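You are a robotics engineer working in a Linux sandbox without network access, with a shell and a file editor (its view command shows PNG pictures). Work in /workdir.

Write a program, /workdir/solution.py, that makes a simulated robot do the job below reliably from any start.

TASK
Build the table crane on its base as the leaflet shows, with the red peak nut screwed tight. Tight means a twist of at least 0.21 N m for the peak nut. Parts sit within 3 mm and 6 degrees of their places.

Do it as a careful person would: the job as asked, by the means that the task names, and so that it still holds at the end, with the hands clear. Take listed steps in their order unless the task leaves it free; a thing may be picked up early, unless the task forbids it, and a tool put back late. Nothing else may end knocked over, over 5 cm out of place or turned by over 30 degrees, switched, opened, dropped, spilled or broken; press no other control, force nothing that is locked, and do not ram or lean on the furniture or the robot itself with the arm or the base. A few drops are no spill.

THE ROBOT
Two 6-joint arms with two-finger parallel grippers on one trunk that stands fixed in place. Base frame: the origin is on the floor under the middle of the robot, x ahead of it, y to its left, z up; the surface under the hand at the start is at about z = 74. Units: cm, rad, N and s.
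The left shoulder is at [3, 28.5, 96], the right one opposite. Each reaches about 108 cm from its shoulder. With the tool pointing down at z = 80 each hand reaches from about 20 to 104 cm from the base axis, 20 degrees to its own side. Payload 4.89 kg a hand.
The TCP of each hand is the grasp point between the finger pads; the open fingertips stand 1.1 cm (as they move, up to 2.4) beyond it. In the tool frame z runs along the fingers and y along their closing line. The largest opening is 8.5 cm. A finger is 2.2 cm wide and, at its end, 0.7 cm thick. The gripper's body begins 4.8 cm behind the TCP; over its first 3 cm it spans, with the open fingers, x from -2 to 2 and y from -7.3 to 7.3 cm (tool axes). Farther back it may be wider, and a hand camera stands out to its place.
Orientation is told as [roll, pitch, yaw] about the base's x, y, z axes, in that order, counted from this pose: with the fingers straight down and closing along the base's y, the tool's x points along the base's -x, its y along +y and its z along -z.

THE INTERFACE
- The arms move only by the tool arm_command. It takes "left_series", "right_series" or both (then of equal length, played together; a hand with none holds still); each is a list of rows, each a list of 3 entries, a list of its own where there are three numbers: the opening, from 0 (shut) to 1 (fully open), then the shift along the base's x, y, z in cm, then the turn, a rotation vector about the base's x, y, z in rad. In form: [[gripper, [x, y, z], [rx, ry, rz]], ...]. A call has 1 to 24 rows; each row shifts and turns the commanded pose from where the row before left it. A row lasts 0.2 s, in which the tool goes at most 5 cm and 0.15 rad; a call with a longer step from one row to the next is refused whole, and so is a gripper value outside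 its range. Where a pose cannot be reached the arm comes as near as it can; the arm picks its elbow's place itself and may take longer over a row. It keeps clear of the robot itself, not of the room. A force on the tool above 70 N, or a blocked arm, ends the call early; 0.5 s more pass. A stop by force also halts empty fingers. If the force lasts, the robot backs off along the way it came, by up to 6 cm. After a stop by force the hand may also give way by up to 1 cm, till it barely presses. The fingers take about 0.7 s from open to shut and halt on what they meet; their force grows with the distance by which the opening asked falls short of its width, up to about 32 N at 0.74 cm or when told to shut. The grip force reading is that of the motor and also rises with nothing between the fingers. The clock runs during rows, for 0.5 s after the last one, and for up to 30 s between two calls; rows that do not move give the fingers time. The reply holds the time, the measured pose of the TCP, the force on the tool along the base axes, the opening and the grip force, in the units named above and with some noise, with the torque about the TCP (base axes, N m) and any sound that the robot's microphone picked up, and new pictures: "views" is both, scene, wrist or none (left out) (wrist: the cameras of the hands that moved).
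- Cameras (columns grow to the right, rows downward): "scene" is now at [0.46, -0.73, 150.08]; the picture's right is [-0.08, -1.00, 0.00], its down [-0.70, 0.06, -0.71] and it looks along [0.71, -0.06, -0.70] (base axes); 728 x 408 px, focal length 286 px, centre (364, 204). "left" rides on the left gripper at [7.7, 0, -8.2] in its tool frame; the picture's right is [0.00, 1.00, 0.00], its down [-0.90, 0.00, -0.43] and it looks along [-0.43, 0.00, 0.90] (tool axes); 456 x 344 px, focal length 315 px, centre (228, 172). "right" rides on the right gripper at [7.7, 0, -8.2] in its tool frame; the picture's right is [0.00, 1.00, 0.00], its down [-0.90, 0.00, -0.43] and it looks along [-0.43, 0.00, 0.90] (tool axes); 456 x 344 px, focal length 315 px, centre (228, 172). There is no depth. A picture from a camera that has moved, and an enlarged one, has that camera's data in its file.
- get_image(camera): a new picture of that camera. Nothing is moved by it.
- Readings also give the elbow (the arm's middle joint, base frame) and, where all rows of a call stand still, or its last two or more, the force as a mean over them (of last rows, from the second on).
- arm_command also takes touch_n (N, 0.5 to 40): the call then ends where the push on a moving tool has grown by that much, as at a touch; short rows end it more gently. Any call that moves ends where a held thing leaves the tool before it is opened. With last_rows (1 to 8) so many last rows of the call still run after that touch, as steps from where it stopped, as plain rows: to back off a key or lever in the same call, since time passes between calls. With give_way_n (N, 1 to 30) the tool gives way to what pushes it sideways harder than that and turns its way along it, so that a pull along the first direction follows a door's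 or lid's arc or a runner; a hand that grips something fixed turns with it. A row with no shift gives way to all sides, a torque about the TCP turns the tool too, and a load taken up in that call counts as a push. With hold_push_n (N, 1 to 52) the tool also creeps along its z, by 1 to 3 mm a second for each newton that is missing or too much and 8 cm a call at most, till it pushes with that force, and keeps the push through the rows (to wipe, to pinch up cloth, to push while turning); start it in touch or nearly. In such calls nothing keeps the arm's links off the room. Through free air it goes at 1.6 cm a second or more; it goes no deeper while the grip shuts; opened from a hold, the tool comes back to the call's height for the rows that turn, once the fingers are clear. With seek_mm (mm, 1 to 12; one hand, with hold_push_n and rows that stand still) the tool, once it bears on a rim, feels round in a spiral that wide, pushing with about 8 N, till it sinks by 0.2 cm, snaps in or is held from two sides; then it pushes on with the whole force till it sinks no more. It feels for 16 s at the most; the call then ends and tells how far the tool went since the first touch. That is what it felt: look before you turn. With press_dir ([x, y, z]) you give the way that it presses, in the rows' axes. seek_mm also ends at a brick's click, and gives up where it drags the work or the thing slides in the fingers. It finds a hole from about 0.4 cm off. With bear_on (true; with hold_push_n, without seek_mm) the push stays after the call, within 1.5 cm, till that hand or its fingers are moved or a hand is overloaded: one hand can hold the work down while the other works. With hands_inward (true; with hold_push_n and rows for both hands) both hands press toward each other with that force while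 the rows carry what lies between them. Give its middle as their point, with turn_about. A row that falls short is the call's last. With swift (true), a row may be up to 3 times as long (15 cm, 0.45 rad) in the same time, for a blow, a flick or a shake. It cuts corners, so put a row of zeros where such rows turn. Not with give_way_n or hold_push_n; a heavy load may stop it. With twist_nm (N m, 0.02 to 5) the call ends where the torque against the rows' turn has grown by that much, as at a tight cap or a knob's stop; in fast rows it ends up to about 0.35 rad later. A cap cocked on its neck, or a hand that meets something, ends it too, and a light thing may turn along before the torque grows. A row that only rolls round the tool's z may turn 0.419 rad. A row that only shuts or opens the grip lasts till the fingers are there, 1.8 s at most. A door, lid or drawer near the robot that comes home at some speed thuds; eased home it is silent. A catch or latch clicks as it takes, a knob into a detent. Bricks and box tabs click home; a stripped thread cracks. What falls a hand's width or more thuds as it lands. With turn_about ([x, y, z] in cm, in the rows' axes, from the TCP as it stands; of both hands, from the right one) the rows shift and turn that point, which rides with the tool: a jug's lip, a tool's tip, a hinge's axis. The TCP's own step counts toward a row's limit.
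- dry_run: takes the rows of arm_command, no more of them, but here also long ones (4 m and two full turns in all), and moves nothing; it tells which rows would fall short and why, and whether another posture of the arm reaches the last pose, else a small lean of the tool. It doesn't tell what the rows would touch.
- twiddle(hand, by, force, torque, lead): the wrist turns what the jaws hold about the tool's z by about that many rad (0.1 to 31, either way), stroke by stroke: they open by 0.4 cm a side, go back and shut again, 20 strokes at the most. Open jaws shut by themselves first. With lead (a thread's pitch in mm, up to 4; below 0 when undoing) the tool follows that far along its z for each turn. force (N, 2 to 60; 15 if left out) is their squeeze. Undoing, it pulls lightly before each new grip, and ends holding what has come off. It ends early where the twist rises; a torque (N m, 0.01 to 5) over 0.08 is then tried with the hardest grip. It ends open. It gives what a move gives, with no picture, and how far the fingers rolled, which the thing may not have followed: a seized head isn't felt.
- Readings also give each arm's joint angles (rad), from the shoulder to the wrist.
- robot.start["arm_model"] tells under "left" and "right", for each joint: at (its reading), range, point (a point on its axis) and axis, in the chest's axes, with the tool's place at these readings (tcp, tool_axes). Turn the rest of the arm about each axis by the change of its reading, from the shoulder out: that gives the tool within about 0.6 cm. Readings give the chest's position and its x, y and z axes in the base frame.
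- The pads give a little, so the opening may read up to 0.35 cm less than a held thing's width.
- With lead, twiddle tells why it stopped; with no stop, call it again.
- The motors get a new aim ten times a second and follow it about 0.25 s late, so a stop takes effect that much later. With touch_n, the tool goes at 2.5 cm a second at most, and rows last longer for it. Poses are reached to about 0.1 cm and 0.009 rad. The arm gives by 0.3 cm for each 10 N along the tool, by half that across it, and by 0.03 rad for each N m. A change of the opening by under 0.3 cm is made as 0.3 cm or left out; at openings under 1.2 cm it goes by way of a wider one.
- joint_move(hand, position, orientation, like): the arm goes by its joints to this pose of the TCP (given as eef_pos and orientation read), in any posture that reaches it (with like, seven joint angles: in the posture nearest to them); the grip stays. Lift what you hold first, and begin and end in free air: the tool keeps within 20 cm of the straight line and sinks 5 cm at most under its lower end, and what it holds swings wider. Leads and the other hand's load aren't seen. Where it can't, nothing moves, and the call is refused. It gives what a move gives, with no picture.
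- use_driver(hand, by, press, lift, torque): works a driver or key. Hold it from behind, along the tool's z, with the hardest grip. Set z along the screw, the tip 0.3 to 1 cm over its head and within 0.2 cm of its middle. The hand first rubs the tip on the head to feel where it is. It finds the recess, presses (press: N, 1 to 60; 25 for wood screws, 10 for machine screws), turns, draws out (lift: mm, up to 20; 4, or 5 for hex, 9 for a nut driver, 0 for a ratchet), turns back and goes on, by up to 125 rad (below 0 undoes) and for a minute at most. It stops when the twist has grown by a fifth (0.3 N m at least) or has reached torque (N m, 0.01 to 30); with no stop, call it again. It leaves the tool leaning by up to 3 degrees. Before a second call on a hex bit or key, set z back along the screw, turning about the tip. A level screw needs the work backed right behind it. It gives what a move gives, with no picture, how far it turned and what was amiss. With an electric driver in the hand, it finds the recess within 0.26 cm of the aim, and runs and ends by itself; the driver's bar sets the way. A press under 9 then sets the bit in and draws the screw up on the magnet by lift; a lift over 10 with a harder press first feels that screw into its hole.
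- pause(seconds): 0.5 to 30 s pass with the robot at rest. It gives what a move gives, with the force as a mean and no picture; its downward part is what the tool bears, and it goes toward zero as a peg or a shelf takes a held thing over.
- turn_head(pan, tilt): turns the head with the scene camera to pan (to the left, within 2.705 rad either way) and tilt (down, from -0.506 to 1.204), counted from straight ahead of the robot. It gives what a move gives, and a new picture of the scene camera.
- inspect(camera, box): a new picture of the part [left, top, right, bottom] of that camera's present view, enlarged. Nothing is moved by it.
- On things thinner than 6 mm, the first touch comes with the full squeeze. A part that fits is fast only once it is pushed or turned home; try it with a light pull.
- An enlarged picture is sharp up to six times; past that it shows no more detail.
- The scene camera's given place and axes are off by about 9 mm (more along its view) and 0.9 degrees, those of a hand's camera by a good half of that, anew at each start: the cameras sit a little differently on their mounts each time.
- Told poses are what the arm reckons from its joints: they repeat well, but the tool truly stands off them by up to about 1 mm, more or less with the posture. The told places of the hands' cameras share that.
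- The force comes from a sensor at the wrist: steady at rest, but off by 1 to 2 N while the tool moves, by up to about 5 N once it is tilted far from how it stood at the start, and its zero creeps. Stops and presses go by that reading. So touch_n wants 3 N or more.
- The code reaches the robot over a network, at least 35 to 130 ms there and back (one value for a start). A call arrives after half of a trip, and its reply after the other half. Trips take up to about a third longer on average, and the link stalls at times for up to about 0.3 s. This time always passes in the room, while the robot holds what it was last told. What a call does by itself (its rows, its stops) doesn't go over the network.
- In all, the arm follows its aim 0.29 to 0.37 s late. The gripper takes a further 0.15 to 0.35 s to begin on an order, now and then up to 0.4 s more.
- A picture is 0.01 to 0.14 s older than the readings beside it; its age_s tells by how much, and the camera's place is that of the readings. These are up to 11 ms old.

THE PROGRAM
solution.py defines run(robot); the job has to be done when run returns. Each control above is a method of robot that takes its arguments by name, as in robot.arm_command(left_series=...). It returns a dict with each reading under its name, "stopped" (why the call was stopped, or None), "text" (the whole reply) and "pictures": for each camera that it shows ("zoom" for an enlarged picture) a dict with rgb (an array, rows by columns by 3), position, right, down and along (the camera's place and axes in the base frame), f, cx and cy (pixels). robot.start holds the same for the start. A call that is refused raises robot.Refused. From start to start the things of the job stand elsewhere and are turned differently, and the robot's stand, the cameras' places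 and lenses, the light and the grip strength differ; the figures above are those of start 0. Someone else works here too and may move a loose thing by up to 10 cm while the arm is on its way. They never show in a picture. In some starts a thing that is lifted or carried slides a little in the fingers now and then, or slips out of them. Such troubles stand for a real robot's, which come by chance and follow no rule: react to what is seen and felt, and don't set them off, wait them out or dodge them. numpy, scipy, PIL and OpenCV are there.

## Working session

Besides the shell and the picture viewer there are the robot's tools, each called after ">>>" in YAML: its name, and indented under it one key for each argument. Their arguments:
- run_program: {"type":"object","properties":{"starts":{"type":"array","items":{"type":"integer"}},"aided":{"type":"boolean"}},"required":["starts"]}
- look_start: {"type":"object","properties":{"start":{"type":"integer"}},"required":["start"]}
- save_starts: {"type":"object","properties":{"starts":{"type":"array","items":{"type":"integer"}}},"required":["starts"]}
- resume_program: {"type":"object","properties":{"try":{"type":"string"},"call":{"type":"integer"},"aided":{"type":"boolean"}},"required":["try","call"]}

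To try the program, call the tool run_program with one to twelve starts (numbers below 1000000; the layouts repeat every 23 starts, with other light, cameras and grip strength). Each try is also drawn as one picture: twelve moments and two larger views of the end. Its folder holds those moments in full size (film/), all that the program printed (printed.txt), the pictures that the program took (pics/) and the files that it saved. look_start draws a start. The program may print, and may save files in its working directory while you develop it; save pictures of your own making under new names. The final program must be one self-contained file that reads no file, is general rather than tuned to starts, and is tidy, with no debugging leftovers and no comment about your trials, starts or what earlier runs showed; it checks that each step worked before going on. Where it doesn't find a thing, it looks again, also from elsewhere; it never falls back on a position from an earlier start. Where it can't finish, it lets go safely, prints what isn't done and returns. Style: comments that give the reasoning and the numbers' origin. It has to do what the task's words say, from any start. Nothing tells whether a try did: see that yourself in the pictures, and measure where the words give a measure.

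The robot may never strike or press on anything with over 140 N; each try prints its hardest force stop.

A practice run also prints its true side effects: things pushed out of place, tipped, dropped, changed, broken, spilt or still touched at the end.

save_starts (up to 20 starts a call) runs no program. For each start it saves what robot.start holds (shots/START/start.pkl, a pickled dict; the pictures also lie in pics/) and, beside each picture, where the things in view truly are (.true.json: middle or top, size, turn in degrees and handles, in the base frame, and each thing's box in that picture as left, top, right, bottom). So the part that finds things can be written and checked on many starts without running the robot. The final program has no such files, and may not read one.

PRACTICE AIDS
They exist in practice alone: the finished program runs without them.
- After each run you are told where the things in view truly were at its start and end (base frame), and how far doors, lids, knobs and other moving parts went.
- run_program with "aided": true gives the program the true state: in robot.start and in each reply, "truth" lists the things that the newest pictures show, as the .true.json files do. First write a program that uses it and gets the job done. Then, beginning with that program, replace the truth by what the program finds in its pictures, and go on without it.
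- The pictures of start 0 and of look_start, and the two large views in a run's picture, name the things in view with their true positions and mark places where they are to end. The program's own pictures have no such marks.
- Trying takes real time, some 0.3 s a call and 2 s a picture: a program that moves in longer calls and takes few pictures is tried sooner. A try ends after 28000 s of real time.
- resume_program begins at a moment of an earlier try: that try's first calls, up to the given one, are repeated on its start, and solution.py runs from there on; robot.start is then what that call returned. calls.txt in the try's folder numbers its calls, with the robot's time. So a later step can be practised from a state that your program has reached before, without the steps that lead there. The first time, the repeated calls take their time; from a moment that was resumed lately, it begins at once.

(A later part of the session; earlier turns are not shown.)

```bash
cd /workdir; cat src/i_watch.py
```

```text
# ------------------------------------------------------- moving and watching

# Tool poses for a survey by the left hand, as (x, y, z, inward tilt); the right hand's are their mirror images.
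# From 33 cm up each picture covers 55 x 40 cm of the table, and together they cover all that the hands reach.
SURVEY = [(64, 36, 34, 12 * DEG), (80, 36, 32, 0), (76, 6, 32, 0), (64, 6, 34, 12 * DEG)]


class Watcher:
    """Moves the hands, one at a time, and keeps the picture of the world up to date."""

    def __init__(self, world, hands):
        self.world, self.hands = world, hands
        self.active = hands[0]

    def go(self, hand, T, gap=None, lift=0.):
        """Moves a hand to T on a free way, which begins straight up by lift.  The other hand goes to its rest first."""
        for other in self.hands:
            if other is not hand and apart(other.tool, other.rest)[0] > 3:
                self.travel(other, other.rest)
        # The fingers open on the way, if they have room for that from its start.
        if gap and self.world.hand_room(hand.arm, hand.tool[None], gap, self.world.things)[0] > .5:
            hand.opening = gap / FULL_GAP
        self.travel(hand, T, lift)
        if gap and hand.opening != gap / FULL_GAP:
            hand.set_gap(gap)

    def travel(self, hand, T, lift=0.):
        world, things, load = self.world, self.world.others(hand.holds), hand.load
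        # A part that is taken off a pin or out of a hole has to come up all the way first.
        while hand.holds and 0 < lift < 6 and world.room(apply(shifted(hand.tool, lift * UP), load[:, :3])[None], load[:, 3], things)[0] < 0:
            lift += 1
        start = shifted(hand.tool, lift * UP)
        legs = find_way(world, hand.arm, start, T, max(hand.gap, hand.opening * FULL_GAP), things, load)
        if legs is None:
            raise Trouble('the %s hand has no free way' % hand.side)
        self.active = hand
        stopped = hand.follow([line(hand.tool, start)] * (lift > 0) + legs)
        if stopped or apart(hand.tool, T)[0] > 1:
            raise Trouble('the %s hand was held up on its way: %s' % (hand.side, stopped))

    def look_at(self, hand, point, distance, *stances):
        """Views of a point from a distance.  Each stance is a wrist roll and an outward tilt; the hand comes as near to it as it can."""
        world, arm, views = self.world, hand.arm, []
        leans = [(0, 0)] + list(itertools.product(np.array([15, 30, 45]) * DEG, np.arange(8) * 45 * DEG))
        leans = [(math.sin(t) * math.cos(a), math.sin(t) * math.sin(a), -math.cos(t)) for t, a in leans]
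        z, rolls = np.repeat(leans, 13, 0), np.tile(np.linspace(-2.7, 2.7, 13), len(leans))
        tools = arm.tools(point - 10 * z, z, rolls)
        # A little above the picture's middle the fingers hide nothing.
        tools[:, :3, 3] = point - tools[:, :3, :3] @ apply(hand.mount, distance * unit([[0, -.08, 1]]))[0]
        tools = tools[(arm.spare(tools) > 1) & (tools[:, 2, 3] > world.table + LOOSE_HEIGHT + 4)]
        tools = tools[world.hand_room(arm, tools, FULL_GAP, world.things) > 2] if len(tools) else tools
        for roll, tilt in stances if len(tools) else ():
            wanted = math.sin(tilt) * unit((point - arm.root) * [1, 1, 0]) - math.cos(tilt) * UP
            wanted = arm.tools(point[None], wanted[None], np.array([roll]))[0]
            self.go(hand, min(tools, key=lambda T: apart(T, wanted)[1]), FULL_GAP)
            views.append(hand.look())
        return views

    def survey(self, hand, yaw=0.):
        """Views of a hand's half of the table."""
        views = []
        for x, y, z, tilt in SURVEY:
            at = [x, y if hand.side == 'left' else -y, self.world.table + z]
            T = pose(at, turn([0, tilt, 0]) @ turn(yaw * UP) @ FINGERS_DOWN)
            if self.world.hand_room(hand.arm, T[None], FULL_GAP, self.world.things)[0] > 2:
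                self.go(hand, T, FULL_GAP)
                views.append(hand.look())
        return views

    def vantage(self, hand, T, gap, thing, point, heights):
        """A tool pose near T, raised by one of the heights, from which a thing's edges round a point show well."""
        world = self.world
        shifts = grid((-6, -3, 0, 3, 6), (-6, -3, 0, 3, 6), heights)
        shifts = shifts[np.argsort(np.linalg.norm(shifts - heights[0] * UP, axis=1), kind='stable')]
        tools = shifted(T, shifts)
        tools = tools[hand.arm.spare(tools) > LEAST_SPARE]
        if len(tools):
            tools = tools[world.hand_room(hand.arm, tools, gap, world.others(hand.holds), hand.load) > .8]
        best, most = shifted(T, min(heights[0], LIFT) * UP), -1
        for rank, tool in enumerate(tools[:25]):
            held = [Thing(hand.holds.shape, tool @ inverse(hand.grip))] if hand.holds else []
            marks = Marks(Sight(View(hand, tool, gap), world.others(thing, hand.holds) + held), thing.shape, thing.pose)
            # Edges count by their length and nearness to the point, and have to run both ways in the picture.
            weights = marks.lengths / (1 + (np.linalg.norm(apply(thing.pose, marks.points) - point, axis=1) / 5) ** 4)
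            merit = min(np.linalg.eigvalsh(marks.normals.T * weights @ marks.normals)[0] / 90, 1) - .015 * rank
            if merit > most:
                best, most = tool, merit
            if most > .985 - .015 * rank:
                break
        return best

    def sights(self, views, *apart_from):
        return [Sight(view, self.world.others(*apart_from)) for view in views]

    def nearer_first(self, point):
        """The hands in the order in which they are asked to look at a point.  Changing hands takes time."""
        return sorted(self.hands, key=lambda hand: length(hand.arm.root - point) - 25 * (hand is self.active))

    def get_bearings(self, yaw):
        """Surveys the table with the hands turned by yaw, calibrates the cameras on the base and finds the parts."""
        world = self.world
        world.things = []
        views = [view for hand in self.hands for view in self.survey(hand, yaw)]
        self.place_leaflet(views)
        for view in views[::-1]:
            self.locate('base', [view], GOOD + .1)
        if not world.all('base'):
            raise Trouble('the base is nowhere to be seen')
        base = world.all('base')[0]
        seen_at = {hand: self.calibrate(hand, base, views) for hand in self.hands[::-1]}
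        one, other = seen_at.values()
        if apart(one, other)[0] > .7:
            raise Changed('the hands see the base at different places')
        # Each arm's told poses are off by about 1 mm; the mean of the two is taken as true.
        base.pose = pose((one + other)[:3, 3] / 2, one[:3, :3])
        world.table = base.pose[2, 3]
        for hand in self.hands:
            hand.offset = base.pose[:3, 3] - seen_at[hand][:3, 3]
            hand.tool = shifted(hand.tool, hand.offset)
        for view in views:
            view.tool = shifted(view.tool, view.hand.offset)
        # Only the stripe tells the front from the back, and a single view may have had it hidden.
        sights = self.sights(views, base)
        base.pose = max((base.pose, base.pose @ spin(math.pi)), key=lambda T: judge(base.shape, T, sights)[0])
        world.crane = [base]
        self.place_leaflet(views)
        for name in self.missing() + ['stand']:
            self.locate(name, views, GOOD + .1)
        # Parts are set down at least 8 cm from the table's edge.
        inner = cv2.erode(table_top(self.sights(views), world.table).view(np.uint8), np.ones((33, 33), np.uint8))
        world.spots = CELLS[::4, ::4][(inner[::4, ::4] > 0) & (np.abs(CELLS[::4, ::4] - [70, 0]) < [21, 45]).all(2)]

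    def place_leaflet(self, views):
        world = self.world
        T = find_leaflet([Sight(view, []) for view in views], world.table)
        if T is not None:
            world.things = world.others(*world.all('leaflet')) + [Thing(world.kit['leaflet'], T)]

    def calibrate(self, hand, base, views):
        """Finds how a camera truly sits on its hand, from new views of the base.  Gives the base's pose as this hand sees it."""
        told, start, sights, poses = hand.mount, upright(base.pose), [], []
        near = np.linalg.norm(CELLS - base.middle[:2], axis=2) < 9
        # Rolled and tilted views tell the camera's shift from its turn, and both from the table's height.
        for distance, *stance in ((30, 0, 0), (24, 1.5, 0), (24, 0, .6), (24, -1.5, 0), (34, .8, .3), (34, -.8, .3)):
            for view in self.look_at(hand, base.middle, distance, stance) if len(sights) < 4 else ():
                views.append(view)
                sight = Sight(view, [])
                score, T = max(search(base.shape, [sight], start[2, 3], near), key=first, default=(0, None))
                if score > GOOD:
                    T = min(T, T @ spin(math.pi), key=lambda T: apart(T, start)[1])
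                    sights.append(sight)
                    poses.append(fit(base.shape, T, [sight], [1, 1, 1, .02, .02, .1]))

        def adopt(y):
            hand.mount = told @ pose(y[:3], turn(y[3:6]))
            return nudged(start, np.r_[y[6:9], 0, 0, y[9]], start[:3, 3])

        def misses(y):
            T = adopt(y)
            return np.concatenate([m.misses(T) for m in marks])

        if len(sights) >= 3:
            # The mount is told to within about 0.5 cm and 0.5 degrees.
            x, doubt = np.zeros(10), np.array([.7, .7, .7, .015, .015, .015, 2, 2, 1, .1])
            # First each view's edges are matched by its own fit, then by the one that all share.
            for blurs in ((20, 4, 1), (.6,), (.6,), (.6,)):
                marks = [Marks(sight, base.shape, T).match(.12) for sight, T in zip(sights, poses)]
                for blur in blurs:
                    for m in marks:
                        m.blur = blur
                    x = settle(misses, np.concatenate([m.weights for m in marks]) * blur ** 2, x, doubt)
                poses = [adopt(x)] * len(sights)
            scores = [max(judge(base.shape, T, [sight])[0] for T in (poses[0], poses[0] @ spin(math.pi))) for sight in sights]
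            note('calibrated', hand.side, x, scores)
            if sum(score > GOOD + .1 for score in scores) >= 3:
                return poses[0]
        hand.mount = told
        raise Trouble("the %s hand's views of the base do not agree" % hand.side)

    def refit(self, thing, views):
        """Brings a loose thing's pose up to date.  Gives whether the views show it there, or None if they don't show enough."""
        shape, sights = thing.shape, self.sights(views, thing)
        if judge(shape, thing.pose, sights)[1] < .3:
            return None
        doubt, found = RESTING if thing.resting else LEANING / 8, []
        # A fair score may still come from a pose that is 0.5 cm off, so short of a high one the search is widened.
        for reaches, by_colour in (((), False), ((1, .7, .5), False), ((1.5, 1, .5), True)):
            T = fit(shape, fit(shape, thing.pose, sights, doubt, reaches, by_colour=by_colour), sights, doubt, (.3, .15, .1))
            found.append((judge(shape, T, sights, not thing.resting)[0] - .03 * len(found), T))
            note('refit', shape.name, found[-1][0], apart(T, thing.pose))
            if found[-1][0] > SURE:
                break
        score, T = max(found, key=first)
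        if score > GOOD + .05:
            self.world.shift(thing, T)
        return score > GOOD + .05

    def check_built(self, part, sights):
        """Brings the pose of a part of the crane up to date.  Gives whether the views show it there, or None if they leave it open."""
        world, name = self.world, part.shape.name
        level = world.foreseen(pose(world.table * UP))[world.crane.index(part)].pose[2, 3]
        # A seated part's height is known, and only the jib may hang a little askew.
        start = part.pose if name in ('jib', 'nut') else upright(part.pose, level)
        tilt = {'base': .002, 'jib': .02}.get(name, .006)
        doubt = [.5, .5, .1 if name == 'nut' else .03, tilt, tilt, .1]
        poses = [fit(part.shape, start, sights, doubt, (.3, .15, .1))]
        if judge(part.shape, poses[0], sights, True)[0] < GOOD + .2:
            poses.append(fit(part.shape, start, sights, doubt, (1, .6, .3, .15, .1)))
        (score, seen), T = max(((judge(part.shape, T, sights, True), T) for T in poses), key=first)
        change = inverse(part.pose) @ T
        note('built', name, score, seen, change[:3, 3], turn_vector(change[:3, :3]) / DEG)
        if score > GOOD and seen > .2:
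            world.shift(part, T)
            return True
        return False if score < ABSENT and seen > .4 else None

    def audit(self):
        """Looks at the crane from two sides.  A part that isn't in its place, and all after it, no longer count as built."""
        world, base = self.world, self.world.crane[0]
        point = np.r_[base.middle[:2], max(part.middle[2] for part in world.crane[:JIB + 1])]
        views = self.look_at(self.nearer_first(point)[0], point, 30, (.5, .25), (-.5, .25))
        if not self.check_built(base, self.sights(views, base)):
            self.find_base()
        # The lower slabs are hidden under the upper ones.
        for number, part in enumerate(world.crane):
            if number > 2 * (len(world.crane) > 3) and self.check_built(part, self.sights(views, part)) is False:
                world.crane, world.things = world.crane[:number], world.others(part)
                raise Changed('the %s is no longer in its place' % part.shape.name)

    def find_base(self):
        """Looks for the base round where it was; it stands loose, so it may have been moved with all that is on it."""
        world, base = self.world, self.world.crane[0]
        views = self.look_at(self.nearer_first(base.middle)[0], base.middle, 42, (0, 0), (1.3, 0), (-1.3, 0))
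        if self.check_built(base, self.sights(views, base)):
            return
        start, near = base.pose, np.linalg.norm(CELLS - base.middle[:2], axis=2) < 18
        found = []
        for _, T in search(base.shape, self.sights(views, *world.crane), world.table, near):
            for P in (T, T @ spin(math.pi)):
                world.shift(base, upright(P, world.table))
                found.append((judge(base.shape, base.pose, self.sights(views, base), True)[0], base.pose))
        score, T = max(found, key=first, default=(0, None))
        world.shift(base, T if score > GOOD else start)
        if not self.check_built(base, self.sights(views, base)):
            raise Stuck('the base is nowhere to be seen')

    def strike_missing(self, views, *apart_from):
        """Forgets the loose things that the views should show and don't.  Gives whether there were any."""
        world, gone = self.world, []
        for thing in world.loose():
            if thing not in apart_from and any(view.frames(thing.middle) for view in views):
                score, seen = judge(thing.shape, thing.pose, self.sights(views, thing))
                if seen > .7 and score < GOOD and not self.refit(thing, views):
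                    note('gone', thing.shape.name, thing.middle, score, seen)
                    gone.append(thing)
        world.things = world.others(*gone)
        return bool(gone)

    def missing(self):
        return [name for name in self.world.kit if name != 'stand' and len(self.world.all(name)) < COUNTS[name]]

    def open_table(self, sights):
        """The cells of the table top that aren't behind the leaflet."""
        world = self.world
        area = table_top(sights, world.table)
        for leaflet in world.all('leaflet'):
            area &= np.abs(apply(inverse(leaflet.pose), at_height(CELLS, world.table)) - [20, 0, 0])[..., :2].max(2) > 20
        return area

    def locate(self, name, views, least):
        """Adds the parts of a kind that the views show, with at least that score, lying as they usually do."""
        world, shape = self.world, self.world.kit[name]
        while len(world.all(name)) < COUNTS[name]:
            sights, best = self.sights(views), (least, None)
            for score, T in search(shape, sights, world.table, self.open_table(sights)):
                if world.part_room(Thing(shape, T), world.things) > -.45:
                    best = max(best, (score, T), key=first)
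                if best[0] > max(least, SURE):
                    break
            if best[1] is None:
                break
            # The table's height isn't known until the base has been measured.
            world.things.append(world.lay(shape, best[1]) if world.crane else Thing(shape, best[1]))
            note('found', name, best[0], world.things[-1].middle, lean(best[1]) / DEG, world.things[-1].resting)

    def floors(self):
        """Heights on the crane at which a fallen part may have come to rest, each with its cells."""
        for part in self.world.crane[1:JIB + 1]:
            covered = any(length((other.middle - part.middle)[:2]) < 1 and other.shape is part.shape and other.middle[2] > part.middle[2]
                          for other in self.world.crane)
            if not covered:
                top = max(part.shape.prisms, key=lambda prism: prism[3] * prism[4])
                yield part.pose[2, 3] + top[2] + top[5], np.linalg.norm(CELLS[..., None, :] - part.balls[0][0, ::3, :2], axis=3).min(2) < 2

    def unlikely(self, shape, T):
        """What speaks against a loose part at T: it reaches into something, or nothing holds it up."""
        world, thing = self.world, self.world.lay(shape, T)
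        # Holes and sockets aren't modelled, so a part in or over its place may seem to reach into the crane.
        at_place = world.step and world.step.name == shape.name and length((T - world.place)[:2, 3]) < 1.5
        room = world.part_room(thing, world.things)
        sunk = max(world.table - thing.bottom - .25, -room - .35 - at_place, 0)
        return min(.4 * sunk, .4) + (0 if thing.resting else .02 + min(.2 * max(room - .5, 0), .2))

    def guesses(self, shape, views, point):
        """Scores and poses for a missing part at the patches of its colour, those near a point first."""
        world, sights = self.world, self.sights(views)
        unlikely = functools.partial(self.unlikely, shape)
        spots = [(spot, floor) for floor, cells in [(world.table, self.open_table(sights))] + list(self.floors())
                 for spot in itertools.islice(patches(shape, sights, floor, cells), 4)]
        for spot, floor in sorted(spots, key=lambda pair: length(pair[0] - point[:2]))[:5]:
            yield search_tumbled(shape, sights, spot, floor, unlikely)
        # It may also have fallen into its place, or part of the way.
        if world.step and world.step.name == shape.name and length(point[:2] - world.place[:2, 3]) < 8:
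            for height in np.arange(0, world.step.depth, .7):
                T = fit(shape, shifted(world.place, height * UP), sights, LEANING / 3)
                score, seen = judge(shape, T, sights, True)
                yield score * min(seen, 1) - .1 * (shape.name == 'slab'), T

    def track_down(self, shape, views, point, doubts):
        """Looks for a part that may lie any way.  Unless the views leave no doubt, the hand goes for a closer look.

        doubts: the scores and things for which even that wasn't clear.  Gives whether the part was found.
        """
        world, best = self.world, (ABSENT, None)
        for score, T in self.guesses(shape, views, point):
            if score > best[0] and all(length(t.middle - Thing(shape, T).middle) > 2 for _, t in doubts if t.shape is shape):
                best = (score, T)
            if best[0] > SURE:
                break
        score, T = best
        if T is None:
            return False
        thing = world.lay(shape, T)
        note('guess', shape.name, score, thing.middle, lean(T) / DEG, thing.resting)
        if score < SURE or not thing.resting:
            world.things.append(thing)
            near = self.look_at(self.nearer_first(thing.middle)[0], thing.middle, 18 + shape.radius, (0, .3), (2, .2), (-2, .2))
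            # What it fell on may have been pushed.
            self.strike_missing(near, thing)
            world.things.remove(thing)
            sights, unlikely = self.sights(near), functools.partial(self.unlikely, shape)
            T = fit(shape, T, sights, LEANING)
            score, T = max((judge(shape, T, sights, True)[0] - .05 - unlikely(T), T),
                           search_tumbled(shape, sights, thing.middle[:2], thing.middle[2] - 1.2, unlikely), key=first)
            thing = world.lay(shape, T)
            views += near
        note('tracked', shape.name, score, thing.middle, lean(T) / DEG, thing.resting)
        if score > GOOD + .1:
            world.things.append(thing)
        else:
            doubts.append((score, thing))
        return score > GOOD + .1

    def look_round(self, point):
        """Looks what has changed round a point; while parts are missing, from more sides and all over the table."""
        world, views, doubts, hands = self.world, [], [], self.nearer_first(point)
        under = np.r_[point[:2], world.table + 1]

        def rounds():
            place = world.place[:3, 3] if world.step else world.crane[JIB].middle
            over_place = point[2] > place[2] > world.table + 5 and length(point - place) < 12
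            yield (self.look_at(hands[0], place, 24, (.8, .2), (-.8, .2)) if over_place else []) \
                + self.look_at(hands[0], under, 36, (0, 0), (1.6, 0))
            yield self.look_at(hands[0], under, 40, (-1.6, 0), (0, .5))
            for hand in hands:
                yield self.survey(hand)
            for hand in hands[::-1]:
                yield self.look_at(hand, world.crane[0].middle, 30, (-1.6, 0), (1.6, 0), (2.7, 0)) + self.look_at(hand, place, 24, (0, .3))

        for more in rounds():
            views += more
            self.strike_missing(views)
            for name in self.missing():
                while name in self.missing() and self.track_down(world.kit[name], views, point, doubts):
                    pass
            if not self.missing():
                return
        for score, thing in sorted(doubts, key=first, reverse=True):
            if score > ABSENT and thing.shape.name in self.missing():
                thing.vague = True
                world.things.append(thing)
```

```bash
cd /workdir; cat src/g_view.py src/h_search.py
```

```text
# ------------------------------------------------------------------- seeing

COLOURS = ['table', 'orange', 'red', 'yellow', 'blue', 'stone', 'white', 'paper', 'dark', 'black']
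TABLE_COLOUR = np.array([.75, 1, .89], np.float32)    # the table's green in white light


def ramp(x, zero, one):
    return np.clip((x - zero) / (one - zero), 0, 1)


def table_colour(image):
    """The table's colour in a picture, or None.  Warm or cold light moves red against blue, but not green against both."""
    r, g, b = np.log(image[::3, ::3] + 1).transpose(2, 0, 1)
    table = (np.abs(2 * g - r - b - .42) < .17) & (np.abs(b - r - .2) < .35) & (g > 4.1)
    return np.median(image[::3, ::3][table], 0) if table.mean() > .06 else None


def sort_colours(image):
    """For each of COLOURS, how much each pixel looks like it.  The image is scaled to the table's colour.

    The limits lie midway between the colours that the parts show in sun and shade.
    """
    red, green, blue = image.transpose(2, 0, 1)
    light, tint = image.mean(2), 2 * green - red - blue
    r, g, b = np.log(image + .06).transpose(2, 0, 1)
    # The table's tint is 0.36; grey sides pick up a third of that from it.
    grey = ramp(tint, .23, .15) * ramp(np.abs(r - b), .6, .35)
    window = ramp(b - r, .3, .5) * ramp(light, .4, .3) * ramp(b - g, .3, .15)
    return {'table': ramp(tint, .17, .25) * ramp(np.abs(r - b + .17), .35, .25),
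            'orange': ramp(r - b, .4, .9) * ramp(r - g, .25, .45) * ramp(r - g, 1.15, .9),
            'red': ramp(r - g, .5, .9) * ramp(g - b, .55, .3),
            'yellow': ramp(g - b, .45, .9) * ramp(r - g, .5, .35),
            'blue': ramp(b - g, .15, .35) * ramp(b - r, .4, .8),
            'stone': grey * ramp(light, .12, .25) * ramp(light, 1.45, 1.25),
            'white': np.maximum(grey * (.8 * ramp(light, .25, .45) + .2 * ramp(light, 1.05, 1.2)), .8 * window),
            'paper': grey * ramp(light, .9, 1.1),
            'dark': grey * ramp(light, .1, .2) * ramp(light, .95, .75),
            'black': ramp(light, .45, .3) * ramp(np.abs(r - b), 1, .7)}


def entry(planes, origin, rays):
    """How far along each ray a convex hull begins; inf for a miss."""
    rate = rays @ planes[:, :3].T + 1e-12
    at = -(planes[:, :3] @ origin + planes[:, 3]) / rate
    near, far = np.where(rate < 0, at, 0).max(-1), np.where(rate > 0, at, np.inf).min(-1)
    return np.where(near < far, near, np.inf)


class View:
    """What a hand's camera sees with the tool at a pose; a picture is added once the hand is there."""

    def __init__(self, hand, tool, gap):
        self.hand, self.tool, self.gap = hand, tool, gap
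        self.f, self.centre, self.size = hand.lens

    def expose(self, rgb):
        image = cv2.GaussianBlur(rgb.astype(np.float32), (0, 0), .8)
        seen = table_colour(image)
        if seen is not None:
            self.hand.white = seen / TABLE_COLOUR
        self.image = image / self.hand.white
        self.colours = sort_colours(self.image)
        return self

    @property
    def camera(self):
        return self.tool @ self.hand.mount

    def project(self, points):
        """Pixels and depths of points."""
        local = apply(inverse(self.camera), points)
        depth = np.maximum(local[..., 2], .1)
        return self.centre + self.f * local[..., :2] / depth[..., None], depth

    def frames(self, point):
        return (np.abs(self.project(point[None])[0] - self.centre) < self.size / 2).all()

    def rays(self, pixels):
        """Directions through pixels, each 1 cm of depth long."""
        return np.concatenate([(pixels - self.centre) / self.f, np.ones_like(pixels[..., :1])], -1) @ self.camera[:3, :3].T


class Sight:
    """What a view has to offer past the fingers and the things that are known already."""

    def __init__(self, view, things):
        self.view = view
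        # Drawn at half size: the depth of the nearest known surface, and the number of its colour.
        half = view.size // 2
        depth, paint = np.full(half[::-1], 999, np.float32), np.zeros(half[::-1], np.uint8)
        balls = np.vstack([pad_balls(view.gap), gripper_balls(view.gap) + [0, 0, 0, .25]])
        pixels, far = view.project(apply(view.tool, balls[:, :3]))
        for i in np.argsort(-far):
            if far[i] > 4:
                radius = int(view.f * balls[i, 3] / far[i] / 2 + 1)
                cv2.circle(depth, tuple(int(x) for x in pixels[i] / 2), radius, far[i] - balls[i, 3], -1)
        for thing in things:
            eye = apply(inverse(thing.pose), view.camera[None, :3, 3])[0]
            for planes, corners, colour in thing.shape.hulls:
                pixels = view.project(apply(thing.pose, corners))[0] / 2
                (u0, v0), (u1, v1) = np.clip([pixels.min(0), pixels.max(0) + 2], 0, half).astype(int)
                if u1 > u0 and v1 > v0:
                    rays = view.rays(2 * np.dstack(np.meshgrid(np.arange(u0, u1), np.arange(v0, v1))) + .5)
                    found = entry(planes, eye, rays @ thing.pose[:3, :3])
                    nearer = found < depth[v0:v1, u0:u1]
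                    depth[v0:v1, u0:u1][nearer] = found[nearer]
                    paint[v0:v1, u0:u1][nearer] = COLOURS.index(colour) if colour in COLOURS else 0
        # Widened by 3 pixels, so that a known thing's own rim isn't taken for something else.
        depth, paint = (cv2.resize(a, tuple(view.size), interpolation=cv2.INTER_NEAREST) for a in (depth, paint))
        self.front = cv2.erode(depth, np.ones((7, 7), np.uint8))
        self.paint = np.where(paint > 0, paint, cv2.dilate(paint, np.ones((7, 7), np.uint8)))
        self.maps = {}

    def evidence(self, colour, pixels, depth):
        """How much the pixels look like a new thing of this colour, and whether it could be seen there at that depth."""
        if colour not in self.maps:
            colours, own = self.view.colours, COLOURS.index(colour)
            explained = np.choose(self.paint, [np.float32(0)] + [colours[c] for c in COLOURS[1:]])
            self.maps[colour] = colours[colour] * (1 - explained), np.where((self.paint == own) & (own > 0), 0, self.front)
        likeness, front = self.maps[colour]
        return sample(likeness, pixels), sample(front, pixels, cv2.INTER_NEAREST) > depth


def sample(image, pixels, how=cv2.INTER_LINEAR):
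    """Values of an image at rows x columns of pixel positions; 0 outside it."""
    pixels = np.clip(pixels, -9, 9999).astype(np.float32)
    return cv2.remap(image, pixels[..., 0], pixels[..., 1], how)


def fill(image, pixels, value):
    """Paints the convex outline of some points, to a sixteenth of a pixel."""
    cv2.fillConvexPoly(image, cv2.convexHull((16 * np.clip(pixels, -999, 1999)).astype(np.int32)), value, shift=4)


class Marks:
    """The points on a part's edges that a view would show with the part at T."""

    def __init__(self, sight, shape, T):
        self.sight, self.view, self.shape, self.pose = sight, sight.view, shape, T
        view, edges, eye = sight.view, shape.edges, apply(inverse(T), sight.view.camera[None, :3, 3])[0]
        to_eye = unit(eye - edges[:, :3])
        facing = np.c_[(to_eye * edges[:, 6:9]).sum(1), (to_eye * edges[:, 9:12]).sum(1)]
        # An edge shows where it is on the outline, or is sharp and has both its faces in view.
        counts = edges[:, 13] * np.where((facing[:, 0] > 0) != (facing[:, 1] > 0), 1, edges[:, 12] * (facing.min(1) > .08))
        edges = np.c_[edges[:, :6], counts][counts > 0]
        for planes, _, _ in shape.hulls:
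            edges = edges[entry(planes + [0, 0, 0, .02], eye, edges[:, :3] - eye) > 1]
        pixels, depth = view.project(apply(T, edges[:, :3]))
        free = (np.abs(pixels - view.centre) < view.size / 2 - 4).all(1) & (depth > 3)
        free[free] = sight.front[tuple(pixels[free].astype(int).T[::-1])] > depth[free] - .5
        self.shown = edges[free, 6].sum() / (edges[:, 6].sum() + 1e-9)
        edges, self.pixels, self.depths = edges[free], pixels[free], depth[free]
        self.points = edges[:, :3]
        along = (view.project(apply(T, edges[:, :3] + .01 * edges[:, 3:6]))[0] - self.pixels) / .01
        self.lengths = edges[:, 6] * np.linalg.norm(along, axis=1)
        self.normals = unit(along)[:, ::-1] * [-1, 1]

    def across(self, steps):
        return self.pixels[:, None] + np.asarray(steps)[:, None] * self.normals[:, None]

    def edge_slopes(self, steps):
        """How fast the picture changes at steps across the edges."""
        along = self.normals[:, None, ::-1] * [1, -1]
        profile = sum(sample(self.view.image, self.across(steps) + k * along) for k in (-1.5, 0, 1.5)) / 3
        return np.linalg.norm(profile[:, 2:] - profile[:, :-2], axis=2) / 2

    def colour_slopes(self, steps):
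        """How fast the part's own colour fades outward across its outline; scaled like a slope of the picture."""
        shape, label = self.shape, np.zeros(self.view.size[::-1], np.float32)
        for corners, colour in sorted(shape.pieces, key=lambda piece: piece[1] == shape.colour):
            fill(label, self.view.project(apply(self.pose, corners))[0], 1 if colour == shape.colour else .5)
        outward = np.trunc(-np.diff(sample(label, self.across([-2.5, 2.5]), cv2.INTER_NEAREST)))
        likeness, shown = self.sight.evidence(shape.colour, self.across(steps), self.depths[:, None] - .5)
        likeness, shown = cv2.blur(likeness, (5, 1)), cv2.erode(shown.view(np.uint8), np.ones((1, 7)))
        return np.maximum(outward * (likeness[:, :-2] - likeness[:, 2:]), 0) * shown[:, 1:-1] * .25

    def match(self, reach, by_colour=False):
        """Pairs each point with an edge in the picture, up to about reach (cm) away."""
        self.spots, self.blur = self.pixels, 1.
        self.strength = self.offsets = np.zeros(len(self.pixels))
        if not len(self.pixels):
            return self
        span = reach * self.view.f / np.median(self.depths)
        self.blur = max(.3 * span, .6)
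        steps = np.arange(-math.ceil(span) - 3, math.ceil(span) + 4)
        slope = (self.colour_slopes if by_colour else self.edge_slopes)(steps)
        before, here, after, steps = slope[:, :-2], slope[:, 1:-1], slope[:, 2:], steps[2:-2]
        merit = ((here >= before) & (here > after)) * np.sqrt(here) * np.exp(-.5 * (steps / (.6 * span + .5)) ** 2)
        best = np.arange(len(merit)), merit.argmax(1)
        bend = np.minimum(before[best] - 2 * here[best] + after[best], -1e-9)
        self.offsets = steps[best[1]] + np.clip(.5 * (before[best] - after[best]) / bend, -.5, .5)
        self.spots = self.pixels + self.offsets[:, None] * self.normals
        # Grain makes slopes of up to 0.02 a pixel; a clear edge has 0.07.
        self.strength = ramp(here[best], .02, .07) * (merit[best] > 0)
        return self

    @property
    def weights(self):
        """About every 4 pixels of edge count as one measurement."""
        return self.strength * self.lengths / 4

    def misses(self, T):
        return ((self.view.project(apply(T, self.points))[0] - self.spots) * self.normals).sum(1) / self.blur


def settle(misses, weights, x, doubt, rounds=3):
    """Robust least squares for x, which is expected within doubt of zero."""
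    for _ in range(rounds):
        r = misses(x)
        J = np.array([misses(x + 1e-5 * e) - r for e in np.eye(len(x))]) / 1e-5
        w = weights / (1 + r ** 2) ** 2
        x = x - np.linalg.solve(J * w @ J.T + np.diag(doubt ** -2.), J @ (w * r) + x / doubt ** 2)
    return x


def nudged(T, x, about, axes=np.eye(3)):
    """T shifted by x[:3] and turned by x[3:] about a point; both are told in the given axes."""
    return shifted(turned_about(T, about, turn(axes @ x[3:])), axes @ x[:3])


def fit(shape, T, sights, doubt, reaches=(.5, .3, .15, .1), axes=np.eye(3), by_colour=False):
    """The pose near T at which a part's edges match the views best.  doubt: how far it may shift and turn."""
    x, about = np.zeros(6), apply(T, shape.middle[None])[0]
    for reach in reaches:
        marks = [Marks(sight, shape, nudged(T, x, about, axes)).match(reach, by_colour) for sight in sights]

        def misses(y):
            moved = nudged(T, y, about, axes)
            return np.concatenate([m.misses(moved) for m in marks])
        x = settle(misses, np.concatenate([m.weights for m in marks]), x, np.asarray(doubt, float))
    return nudged(T, x, about, axes)


# ---------------------------------------------------------------- searching

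RESTING = np.array([1, 1, .05, .02, .02, .3])    # how far a part on a known floor may shift and turn in a fit
LEANING = np.array([1, 1, 1, .3, .3, .3])
IN_HAND = np.array([.3, .1, .3, .02, .15, .02])    # the same for a held part, in the tool's axes
SLID = np.array([.005, .1, .3, .005, .003, .005])  # and for one that can only have slid down the pads
GOOD = .5      # a true pose scores 0.6 to 0.95
SURE = .78     # a wrong one doesn't score as much as this
ABSENT = .36   # an empty place scores less than this
# The table as far as the arms reach, in cells of 0.5 cm.
CELLS = np.dstack(np.meshgrid(np.arange(35, 125, .5), np.arange(-80, 80, .5), indexing='ij'))


@functools.lru_cache(None)
def leanings(shape):
    """A part's rests, and poses like them for directions 25 degrees apart that may point down."""
    k = np.arange(66) + .5
    z, angle = 1 - k / 33, k * math.pi * (3 - math.sqrt(5))
    poses = list(shape.rests)
    for down in np.c_[np.sqrt(1 - z ** 2) * np.cos(angle), np.sqrt(1 - z ** 2) * np.sin(angle), z]:
        # Symmetry makes many of them one, and nothing stands on end that is as long as the jib.
        known = -(np.array(poses)[:, None] @ shape.alike)[..., 2, :3]
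        if (known @ down).max() < math.cos(15 * DEG) and ((shape.corners - shape.middle) @ down).max() < 6:
            poses.append(shape.lowered(down))
    return np.array(poses)


def at_height(cells, z):
    return np.dstack([cells, np.full(cells.shape[:2], z)])


def stencils(shape, outlines, size, band):
    """For each colour of a part: where a picture should show it, and a band round that where it shouldn't."""
    colours = list(dict.fromkeys(['any'] + [colour for _, colour in shape.pieces]))
    label = np.zeros(size[::-1], np.uint8)
    for (_, colour), pixels in zip(shape.pieces, outlines):
        fill(label, pixels, colours.index(colour) + 1)
    for number, colour in enumerate(colours[1:], 2):
        inside = label == number
        near = cv2.dilate(inside.view(np.uint8), np.ones((2 * band + 1,) * 2, np.uint8)) > 0
        yield colour, inside, near & ~inside & (label != 1)


def judge(shape, T, sights, expected=False):
    """How well the views bear out a part at T (0 to 1), and how many whole views of it that rests on.

    Its edges have to show, and its colour has to stand out from what is round it.  A part that is expected there,
    in the hand or on the crane, often has its like behind it, so it only has to show its colour.
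    """
    sums, edges, seen = {}, np.zeros(2), 0.
    for sight in sights:
        view = sight.view
        marks = Marks(sight, shape, T).match(.1)
        if marks.shown < .1:
            continue
        seen += marks.shown
        edges += marks.lengths @ (marks.strength * ramp(np.abs(marks.offsets), 2, 1)), marks.lengths.sum()
        outlines = [view.project(apply(T, corners))[0] for corners, _ in shape.pieces]
        depth = view.project(apply(T, shape.middle[None]))[1][0]
        band = max(2, round(.35 * view.f / max(depth, 5)))
        low, high = np.clip([np.vstack(outlines).min(0) - band, np.vstack(outlines).max(0) + band + 2], 0, view.size).astype(int)
        pixels = np.dstack(np.meshgrid(np.arange(low[0], high[0]), np.arange(low[1], high[1])))
        for colour, *areas in stencils(shape, [o - low for o in outlines], high - low, band):
            likeness, shown = sight.evidence(colour, pixels, depth - .5)
            if expected:
                likeness, shown = sample(view.colours[colour], pixels) * areas[0], sample(sight.front, pixels) > depth - .5
            sums[colour] = sums.get(colour, 0) + np.array([[likeness[a & shown].sum(), (a & shown).sum()] for a in areas])
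    contrasts = [np.subtract(*(s[:, 0] / (s[:, 1] + 1))) for s in sums.values() if s[0, 1] > 15]
    if not contrasts:
        return 0., 0.
    return math.sqrt(max(np.mean(contrasts), 0) * edges[0] / (edges[1] + 1)), seen


def slid_poses(shape, T, sight, count=5):
    """Poses to which a held part may have slid from T, by a sweep over all that the pads allow: those with most edges in place."""
    view, axes = sight.view, sight.view.tool[:3, :3]
    du, dv = (cv2.Sobel(view.image, -1, k, 1 - k, scale=1 / 8) for k in (1, 0))
    # For 8 directions: where an edge runs across that direction, widened to half a step of the sweep.
    maps = [ramp(np.linalg.norm(math.cos(a) * du + math.sin(a) * dv, axis=2), .02, .07) for a in np.arange(8) * math.pi / 8]
    maps = np.vstack([cv2.GaussianBlur(cv2.dilate(m, np.ones((3, 3))), (0, 0), 1.5) for m in maps])
    shifts = grid(np.arange(-1, 1.01, .1), (0,), np.arange(-.8, 1.51, .1))
    pivot, found = apply(view.tool, [[0, 0, 1.5]])[0], []
    for angle in np.arange(-42, 43, 3) * DEG:
        turned = nudged(T, np.array([0, 0, 0, 0, angle, 0]), pivot, axes)
        marks = Marks(sight, shape, turned)
        if len(marks.points):
            pixels = np.clip(view.project(apply(turned, marks.points) + (shifts @ axes.T)[:, None])[0], 0, view.size - 1)
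            pixels[..., 1] += np.round(np.arctan2(*marks.normals.T[::-1]) * 8 / math.pi) % 8 * view.size[1]
            scores = sample(maps, pixels) @ marks.lengths / marks.lengths.sum()
            found.append((scores.max(), shifted(turned, axes @ shifts[scores.argmax()])))
    return [T for _, T in sorted(found, key=first)[-count:]]


def find_in_hand(shape, T, view):
    """The score and pose of a held part that was at T.

    One view leaves its distance in doubt by 0.15 cm, which is worse than the grip was known.  So the part is taken to have
    stayed, or to have slid straight down, unless another pose scores clearly better.
    """
    sights, axes = [Sight(view, [])], view.tool[:3, :3]
    level = unit(np.cross(axes[:, 1], UP))
    plumb = np.c_[level, axes[:, 1], np.cross(level, axes[:, 1])]
    found = [(.025 * down, fit(shape, shifted(T, -down * UP), sights, SLID, (.2, .12, .08), plumb)) for down in (0, .3, .6, .9)]
    for start in [T] + slid_poses(shape, T, sights[0]):
        P = fit(shape, start, sights, IN_HAND, (.25, .15, .08), axes)
        found.append((.07 + .03 * apart(P, T)[0] + .15 * apart(P, T)[1], P))
    scores = [judge(shape, P, sights, True)[0] for _, P in found]
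    k = np.argmax([score - handicap for score, (handicap, _) in zip(scores, found)])
    return scores[k], found[k][1]


def vote(sights, colour, z):
    """For each cell at height z: its mean likeness to a colour over the views that show it."""
    total, count = 0, 0
    for sight in sights:
        likeness, shown = sight.evidence(colour, *sight.view.project(at_height(CELLS, z)))
        total, count = total + likeness * shown, count + shown
    return (total / np.maximum(count, 1)).astype(np.float32)


def table_top(sights, z):
    """The cells that the views show to be on the table: those within the outline of its green."""
    green = cv2.erode((vote(sights, 'table', z) > .6).view(np.uint8), np.ones((5, 5), np.uint8))
    top = np.zeros_like(green)
    if green.any():
        cv2.fillConvexPoly(top, cv2.convexHull(cv2.findNonZero(green)), 1)
    return top > 0


def patches(shape, sights, floor, area):
    """Middles of the patches of a part's colour that no known thing explains, the strongest first."""
    width = min(.25 * shape.radius, 1.5)
    votes = cv2.GaussianBlur(vote(sights, shape.colour, floor + 1.2) * area, (0, 0), width / .5)
    while votes.max() > .3:
        peak = CELLS[np.unravel_index(votes.argmax(), votes.shape)]
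        near = np.linalg.norm(CELLS - peak, axis=2) < shape.radius
        # The mean of the joined cells is nearer to the part's middle than the peak is.
        labels = cv2.connectedComponents(((votes > .4 * votes.max()) & near).view(np.uint8))[1]
        joined = labels == labels.flat[votes.argmax()]
        yield CELLS[joined].mean(0)
        votes[joined | (np.linalg.norm(CELLS - peak, axis=2) < 3 * width)] = 0


def rough_poses(shape, sights, spot, floor, rests, count):
    """Tries a part at every yaw and place round a spot, against views redrawn as seen from above.  Gives the best poses."""
    scale, z = np.clip(22 / shape.radius, 3, 8), floor + 1.2
    span = 2 * math.pi / shape.turns if len(rests) == 1 and lean(rests[0]) < .1 else 2 * math.pi
    yaws = np.linspace(0, span, math.ceil(span / min(.7 / shape.radius, .2)), endpoint=False)
    poses = lying(shape, np.array(rests)[:, None], yaws, np.r_[spot, floor]).reshape(-1, 4, 4)
    play = int(max(.6 * shape.radius, 1.5) * scale)
    scores = np.zeros((len(poses), 2 * play + 1, 2 * play + 1), np.float32)
    for sight in sights:
        eye, most = sight.view.camera[:3, 3], 1.5 * shape.radius + 3
        outlines = []
        for corners, _ in shape.pieces:
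            rays = apply(poses, corners) - eye
            outlines.append(scale * np.clip(eye[:2] + rays[..., :2] * (z - eye[2]) / np.minimum(rays[..., 2:], -1) - spot, -most, most))
        half = int(max(np.abs(o).max() for o in outlines)) + 4
        steps = np.arange(-half - play, half + play + 1) / scale
        pixels, depth = sight.view.project(at_height(spot + np.dstack(np.meshgrid(steps, steps)), z))
        windows = {}
        for k in range(len(poses)):
            for colour, inside, band in stencils(shape, [o[k] + half for o in outlines], (2 * half + 1,) * 2, 3):
                if colour not in windows:
                    likeness, shown = sight.evidence(colour, pixels, depth)
                    windows[colour] = (likeness - .5) * shown
                weights = inside / (inside.sum() + 20) - band / (band.sum() + 20)
                scores[k] += cv2.matchTemplate(windows[colour], weights.astype(np.float32), cv2.TM_CCORR)
    best = scores.max((1, 2)).reshape(len(rests), -1)
    peaks = np.flatnonzero((best >= np.roll(best, 1, 1)) & (best >= np.roll(best, -1, 1)) & (best > max(.7 * best.max(), 0)))
    found = []
    for k in peaks[np.argsort(-best.flat[peaks])]:
        row, column = np.unravel_index(scores[k].argmax(), scores[k].shape)
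        T = shifted(poses[k], np.array([column - play, row - play, 0]) / scale)
        if len(found) < count and all(apart(shape.likest(T, other), other)[1] > .25 for other in found):
            found.append(T)
    return found


def best_sights(sights, point, count=3):
    """The views that show a point freely, steeply and from near."""
    merits = []
    for sight in sights:
        pixels, depth = sight.view.project(point + grid((-2, 0, 2), (-2, 0, 2), (0,))[None])
        steep = unit(sight.view.camera[:3, 3] - point)[2]
        shown = (sample(sight.front, pixels, cv2.INTER_NEAREST) > depth - 1).mean()
        merits.append(shown ** 2 * steep / math.sqrt(depth.mean()) * (steep > .45) * (shown > .3) * (depth.min() > 9))
    return [sights[i] for i in np.argsort(merits)[::-1][:count] if merits[i] > 0]


def merit(shape, T, sights):
    """The score of a pose; less where under half of the part is in view."""
    score, seen = judge(shape, T, sights)
    return score * min(seen / .5, 1)


def search(shape, sights, floor, area):
    """For each patch of a part's colour within an area: the score and best pose for the part lying there as it usually does."""
    for spot in itertools.islice(patches(shape, sights, floor, area), 10):
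        chosen = best_sights(sights, np.r_[spot, floor + 1.2])
        poses = [fit(shape, T, chosen, RESTING) for T in rough_poses(shape, chosen, spot, floor, shape.rests[:1], 4)] if chosen else []
        if poses:
            yield max(((merit(shape, T, chosen), T) for T in poses), key=first)


def search_tumbled(shape, sights, spot, floor, unlikely):
    """The score and best pose for a part that may lie any way at a spot.  unlikely(T) is taken off each pose's score."""
    chosen = best_sights(sights, np.r_[spot, floor + 1.2], 4)
    if not chosen:
        return 0, None

    def refined(T):
        T = fit(shape, T, chosen, LEANING, (.4, .25, .15, .1))
        return merit(shape, T, chosen) - unlikely(T), T

    # The rough poses may be 15 degrees off.  The outline of the colour draws them in from farther than the edges would.
    reaches = np.array([1, .7, .5, .3]) * min(.3 * shape.radius + .4, 2.5)
    starts = [fit(shape, T, chosen, LEANING, reaches, by_colour=True) for T in rough_poses(shape, chosen, spot, floor, leanings(shape), 8)]
    score, T = max(map(refined, starts + rough_poses(shape, chosen, spot, floor, shape.rests, 3)), key=first, default=(0, None))
    if T is None:
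        return 0, None
    return max([(score, T)] + [refined(T @ other) for other in shape.lookalikes[1:]], key=first)


def find_leaflet(sights, z):
    """The pose of the leaflet's foot, or None: the nearest straight edge of white that is far longer than any grey part."""
    paper = (vote(sights, 'paper', z) > .5).view(np.uint8)
    starts = CELLS[1:][paper[1:] > paper[:-1]]
    lines = []
    for angle in np.arange(-30, 31) * DEG:
        depth = starts @ [math.cos(angle), math.sin(angle)]
        lines += [starts[np.abs(depth - d) < .6] for d in np.unique((2 * depth).round()) / 2]
    lines = [points for points in lines if len(np.unique(points[:, 1])) > 44]
    if not lines:
        return None
    nearest = min(points[:, 0].mean() for points in lines)
    points = max((points for points in lines if points[:, 0].mean() < nearest + 1.5), key=len)
    slope, offset = np.polyfit(points[:, 1], points[:, 0], 1)
    y = np.percentile(points[:, 1], [5, 95]).mean()
    return pose([offset + slope * y - .25, y, z], turn(-math.atan(slope) * UP) @ turn([0, 16 * DEG, 0]))
```

```bash
cd /workdir; cat dev/harness.py; cat dev/snap.py; cat dev/t8.py; cat dev/tt.py; cat solution.py; ls runs; cat x.sh
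```

```text
"""Development only: runs the program with recording and notes in a file."""
import sys,time,traceback,pickle,resource; sys.path.insert(0,'/workdir/dev')
import numpy as np, crane as C, rec, snap
def fmt(a):
    if isinstance(a,(float,np.floating)): return '%.2f'%a
    if isinstance(a,(tuple,list,np.ndarray)): return '['+' '.join(fmt(x) for x in a)+']'
    return str(a)[:48]
class Stop(BaseException): pass
def run(robot,hook=None,main=None,resume=None,limit=1400,until=None):
    """resume: (run, call).  until(builder): ends the try when true at the start of a piece of work."""
    r=rec.Rec(robot,resume and snap.start(resume[0]),resume[1] if resume else 0); log=open('notes.txt','w'); B=[]; t0=time.process_time(); w0=time.time(); sf=open('snaps.pkl','wb')
    t00=robot.start.get('t',0) or 0
    def note(*a): log.write('%3d %5.0f %4.0f '%(r.n,r.t,time.time()-w0)+' '.join(map(fmt,a))+'\n'); log.flush()
    C.note=note
    def pr(*a): log.write('%3d %5.0f %4.0f !! '%(r.n,r.t,time.time()-w0)+' '.join(map(str,a))+'\n'); log.flush(); print('%d %.0fs'%(r.n,r.t),*a)
    C.print=pr
    init,look,work=C.Builder.__init__,C.Hand.look,C.Builder.work
    def binit(s,rb):
        init(s,rb); B.append(s)
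        if resume: snap.restore(s,snap.load(resume[0])[resume[1]])
        if hook: hook(s,r,note)
    def hlook(h):
        if r.t>t00+limit: raise Stop('dev time limit')
        w=B[0].world; r.tag=sys._getframe(1).f_code.co_name
        r.note('world',h.side,h.tool,h.gap,[(t.shape.name,t.pose,t is h.holds) for t in w.things],h.mount,w.table)
        return look(h)
    def bwork(b):
        pickle.dump((r.n,snap.take(b)),sf); sf.flush()
        if until and until(b): raise Stop('until')
        return work(b)
    C.Builder.__init__=binit; C.Hand.look=hlook; C.Builder.work=bwork
    try: (main or C.run)(r)
    except Stop as e: print('STOP',e)
    except Exception: note('CRASH'); print(traceback.format_exc()[-1200:])
    finally: C.Builder.__init__=init; C.Hand.look=look; C.Builder.work=work
    print('calls',r.n,'t',r.t,'cpu %.0f real %.0f'%(time.process_time()-t0,time.time()-w0),'MB',resource.getrusage(resource.RUSAGE_SELF).ru_maxrss//1000)
"""Development only: the builder's state as plain data."""
import sys; sys.path.insert(0,'/workdir/dev')
import pickle,glob,numpy as np,crane as C
def take(b):
    w=b.world; th=w.things; ix=lambda t:th.index(t) if t in th else None
    return dict(things=[(t.shape.name,t.pose.copy(),t.resting) for t in th],crane=[ix(t) for t in w.crane],spots=w.spots,table=w.table,
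      hands=[dict({k:getattr(h,k) for k in('mount','offset','opening','white','grip','width','tool','gap','force')},holds=ix(h.holds)) for h in b.hands],
      active=b.hands.index(b.watcher.active),cleared=[(ix(t),p) for t,p in b.planner.cleared.items() if t in th],failed=list(b.planner.failed),
      own={k:v for k,v in vars(b).items() if k in('tight','aim','unsure_at','crane_unsure')})
def restore(b,s):
    w=b.world; w.things=th=[C.Thing(w.kit[n],T,r) for n,T,r in s['things']]; w.crane=[th[i] for i in s['crane']]; w.spots=s['spots']; w.table=s['table']
    for h,d in zip(b.hands,s['hands']):
        for k,v in d.items(): setattr(h,k,v)
        h.holds=None if d['holds'] is None else th[d['holds']]
    b.watcher.active=b.hands[s['active']]; b.planner.cleared={th[i]:p for i,p in s['cleared']}; b.planner.failed=list(s['failed'])
    for k,v in s['own'].items(): setattr(b,k,v)
def load(run):
    d=sorted(glob.glob(f'/workdir/runs/{run}*'))[0]; f=open(d+'/snaps.pkl','rb'); out={}
    while True:
        try: n,s=pickle.load(f); out.setdefault(n,s)
        except EOFError: return out
def start(run): return pickle.load(open(sorted(glob.glob(f'/workdir/runs/{run}*'))[0]+'/rec.pkl','rb'))[2]
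if __name__=='__main__':
    import replay
    run=sys.argv[1]; r=replay.Fake(run,int(sys.argv[2])); f=open(f'/workdir/runs/{run}/snaps.pkl','wb'); work=C.Builder.work
    def w(b): pickle.dump((r.n,take(b)),f); f.flush(); return work(b)
    C.Builder.work=w
    try: C.Builder(r).build()
    except replay.End as e: print(run,e,r.n)
"""offline run of the planner"""
from vt import *
class FR: start=pickle.load(open('/workdir/shots/0/start.pkl','rb'))
H=[Hand(FR,h) for h in('left','right')]
def sim(w,tag,verbose=False):
    P=Planner(w,H); w.spots=grid(np.arange(62,92,2.),np.arange(-44,45,2.)); o=[]; t0=time.time(); n=0; worst=0
    while len(w.crane)<16 and n<40:
        n+=1; t1=time.time()
        try: m=P.next_move()
        except Trouble as e: o.append('FAIL '+str(e)); break
        worst=max(worst,time.time()-t1); t=m.thing; nm=t.shape.name; arm=m.hand.arm
        rise=STEPS[len(w.crane)-1].depth+1 if m.final else LIFT
        if find_way(w,arm,m.hand.rest,shifted(m.pick,LIFT*UP),m.grip.open,w.things) is None: o.append('NOWAY-to-'+nm)
        if nm!='base' and not True: o.append('NOWAY-carry-'+nm)
        old=t.middle; t.pose=m.place@inverse(m.grip.tool)
        if find_way(w,arm,shifted(m.place,LIFT*UP),m.hand.rest,m.grip.open,w.things) is None: o.append('NOWAY-from-'+nm)
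        roll=abs(np.arcsin(m.pick[2,1]))/DEG
        d='%s%s'%(m.hand.side[0].upper(),nm[:4])+('(%.1f p%.0f t%.0f%s)'%(m.cost,m.grip.pitch/DEG,tilts(m.pick)/DEG,' r%.0f'%roll if roll>2 else '') if m.cost>1.2 or verbose else '')
        if m.final: w.crane.append(t); o.append(d)
        else: o.append('*'+d+'%s>%s'%(old[:2].round().astype(int),t.middle[:2].round().astype(int)))
    print(tag,'n=%d %.0fs max %.0f:'%(n,time.time()-t0,worst),*o,flush=True)
if __name__=='__main__':
    for i in map(int,sys.argv[1:]): sim(truth.world(K,i),i)
"""truth and replies of a recorded run: tt.py RUN from to [names]"""
import sys; sys.path.insert(0,'/workdir/dev')
import rec,numpy as np
L=[x for x in rec.load(sys.argv[1]) if x[0]!='note']
a,b=int(sys.argv[2]),int(sys.argv[3]); names=sys.argv[4].split(',') if len(sys.argv)>4 else []
for n in range(a,min(b+1,len(L))):
    name,k,r,tag=L[n]
    if name=='get_image':
        print(n,'IMG',tag,'; '.join('%s %s y%.0f t%.0f'%(t['name'].split()[-1],t['centre'],t['yaw'],t['tilt']) for t in r.get('truth',[]) if any(x in t['name'] for x in names)))
    else:
        s=k.get('hand') or ('left' if 'left_series' in k else 'right')
        ser=k.get(s+'_series')
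        print(n,'%.0f'%r.get('t',0),name[:7],s[0],len(ser) if ser else '',np.sum([x[1] for x in ser],0).round(2) if ser else '', 'op%.2f'%(ser[0][0]*8.53) if ser else '',r.get(s+'_eef_pos'),r.get(s+'_orientation'),r.get(s+'_wrist_force'),r.get(s+'_finger_gap'),(r.get('stopped') or r.get('refused') or '')[:70],{a:b for a,b in k.items() if 'series' not in a}, r.get('sound',''), [l for l in r.get('text','').split('\n') if 'sound' in l or 'microph' in l])
import sys; sys.path.insert(0,'/workdir/dev')
import harness, crane as C, numpy as np
from crane import *
def hook(b,r,note):
    def seat_part(hand, step, goal, clear):
        hand.straight(shifted(goal, clear*UP))
        below=b.world.crane[step.on]
        for h in ([3.3,1.2] if step.name=='hook' else [])+[.45,.1]:
            st=hand.straight(shifted(goal,h*UP),GENTLE,touch_n=3)
            v=hand.look(); s=b.watcher.sights([v],below)
            T=fit(below.shape,below.pose,s,[.3,.3,.3,.03,.06,.05],(.5,.3,.15,.1)); ch=inverse(below.pose)@T
            note('stage',h,st,hand.tool[:3,3]-goal[:3,3],judge(below.shape,T,s,True),ch[:3,3],turn_vector(ch[:3,:3])/DEG)
        return True
    b.seat_part=seat_part
    b.square_up=lambda: b.watcher.audit()
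    def stock(t): raise harness.Stop(str(t))
    b.take_stock=stock
def run(robot): harness.run(robot,hook,resume=('014_start2',222),limit=300)
002_start0
003_start0
004_start0
005_start1
006_start19
007_start1
008_start1
009_start24
009_start47
010_start47
011_start10
011_start11
011_start13
011_start18
011_start2
011_start3
011_start5
011_start8
012_start2
013_start2
014_start0
014_start1
014_start10
014_start18
014_start19
014_start2
015_start2
#!/bin/bash
# runs a scratch script from stdin with the dev helpers
cat > /workdir/dev/scratch_$$.py; cd /workdir/dev; python scratch_$$.py "$@"; rm scratch_$$.py
```

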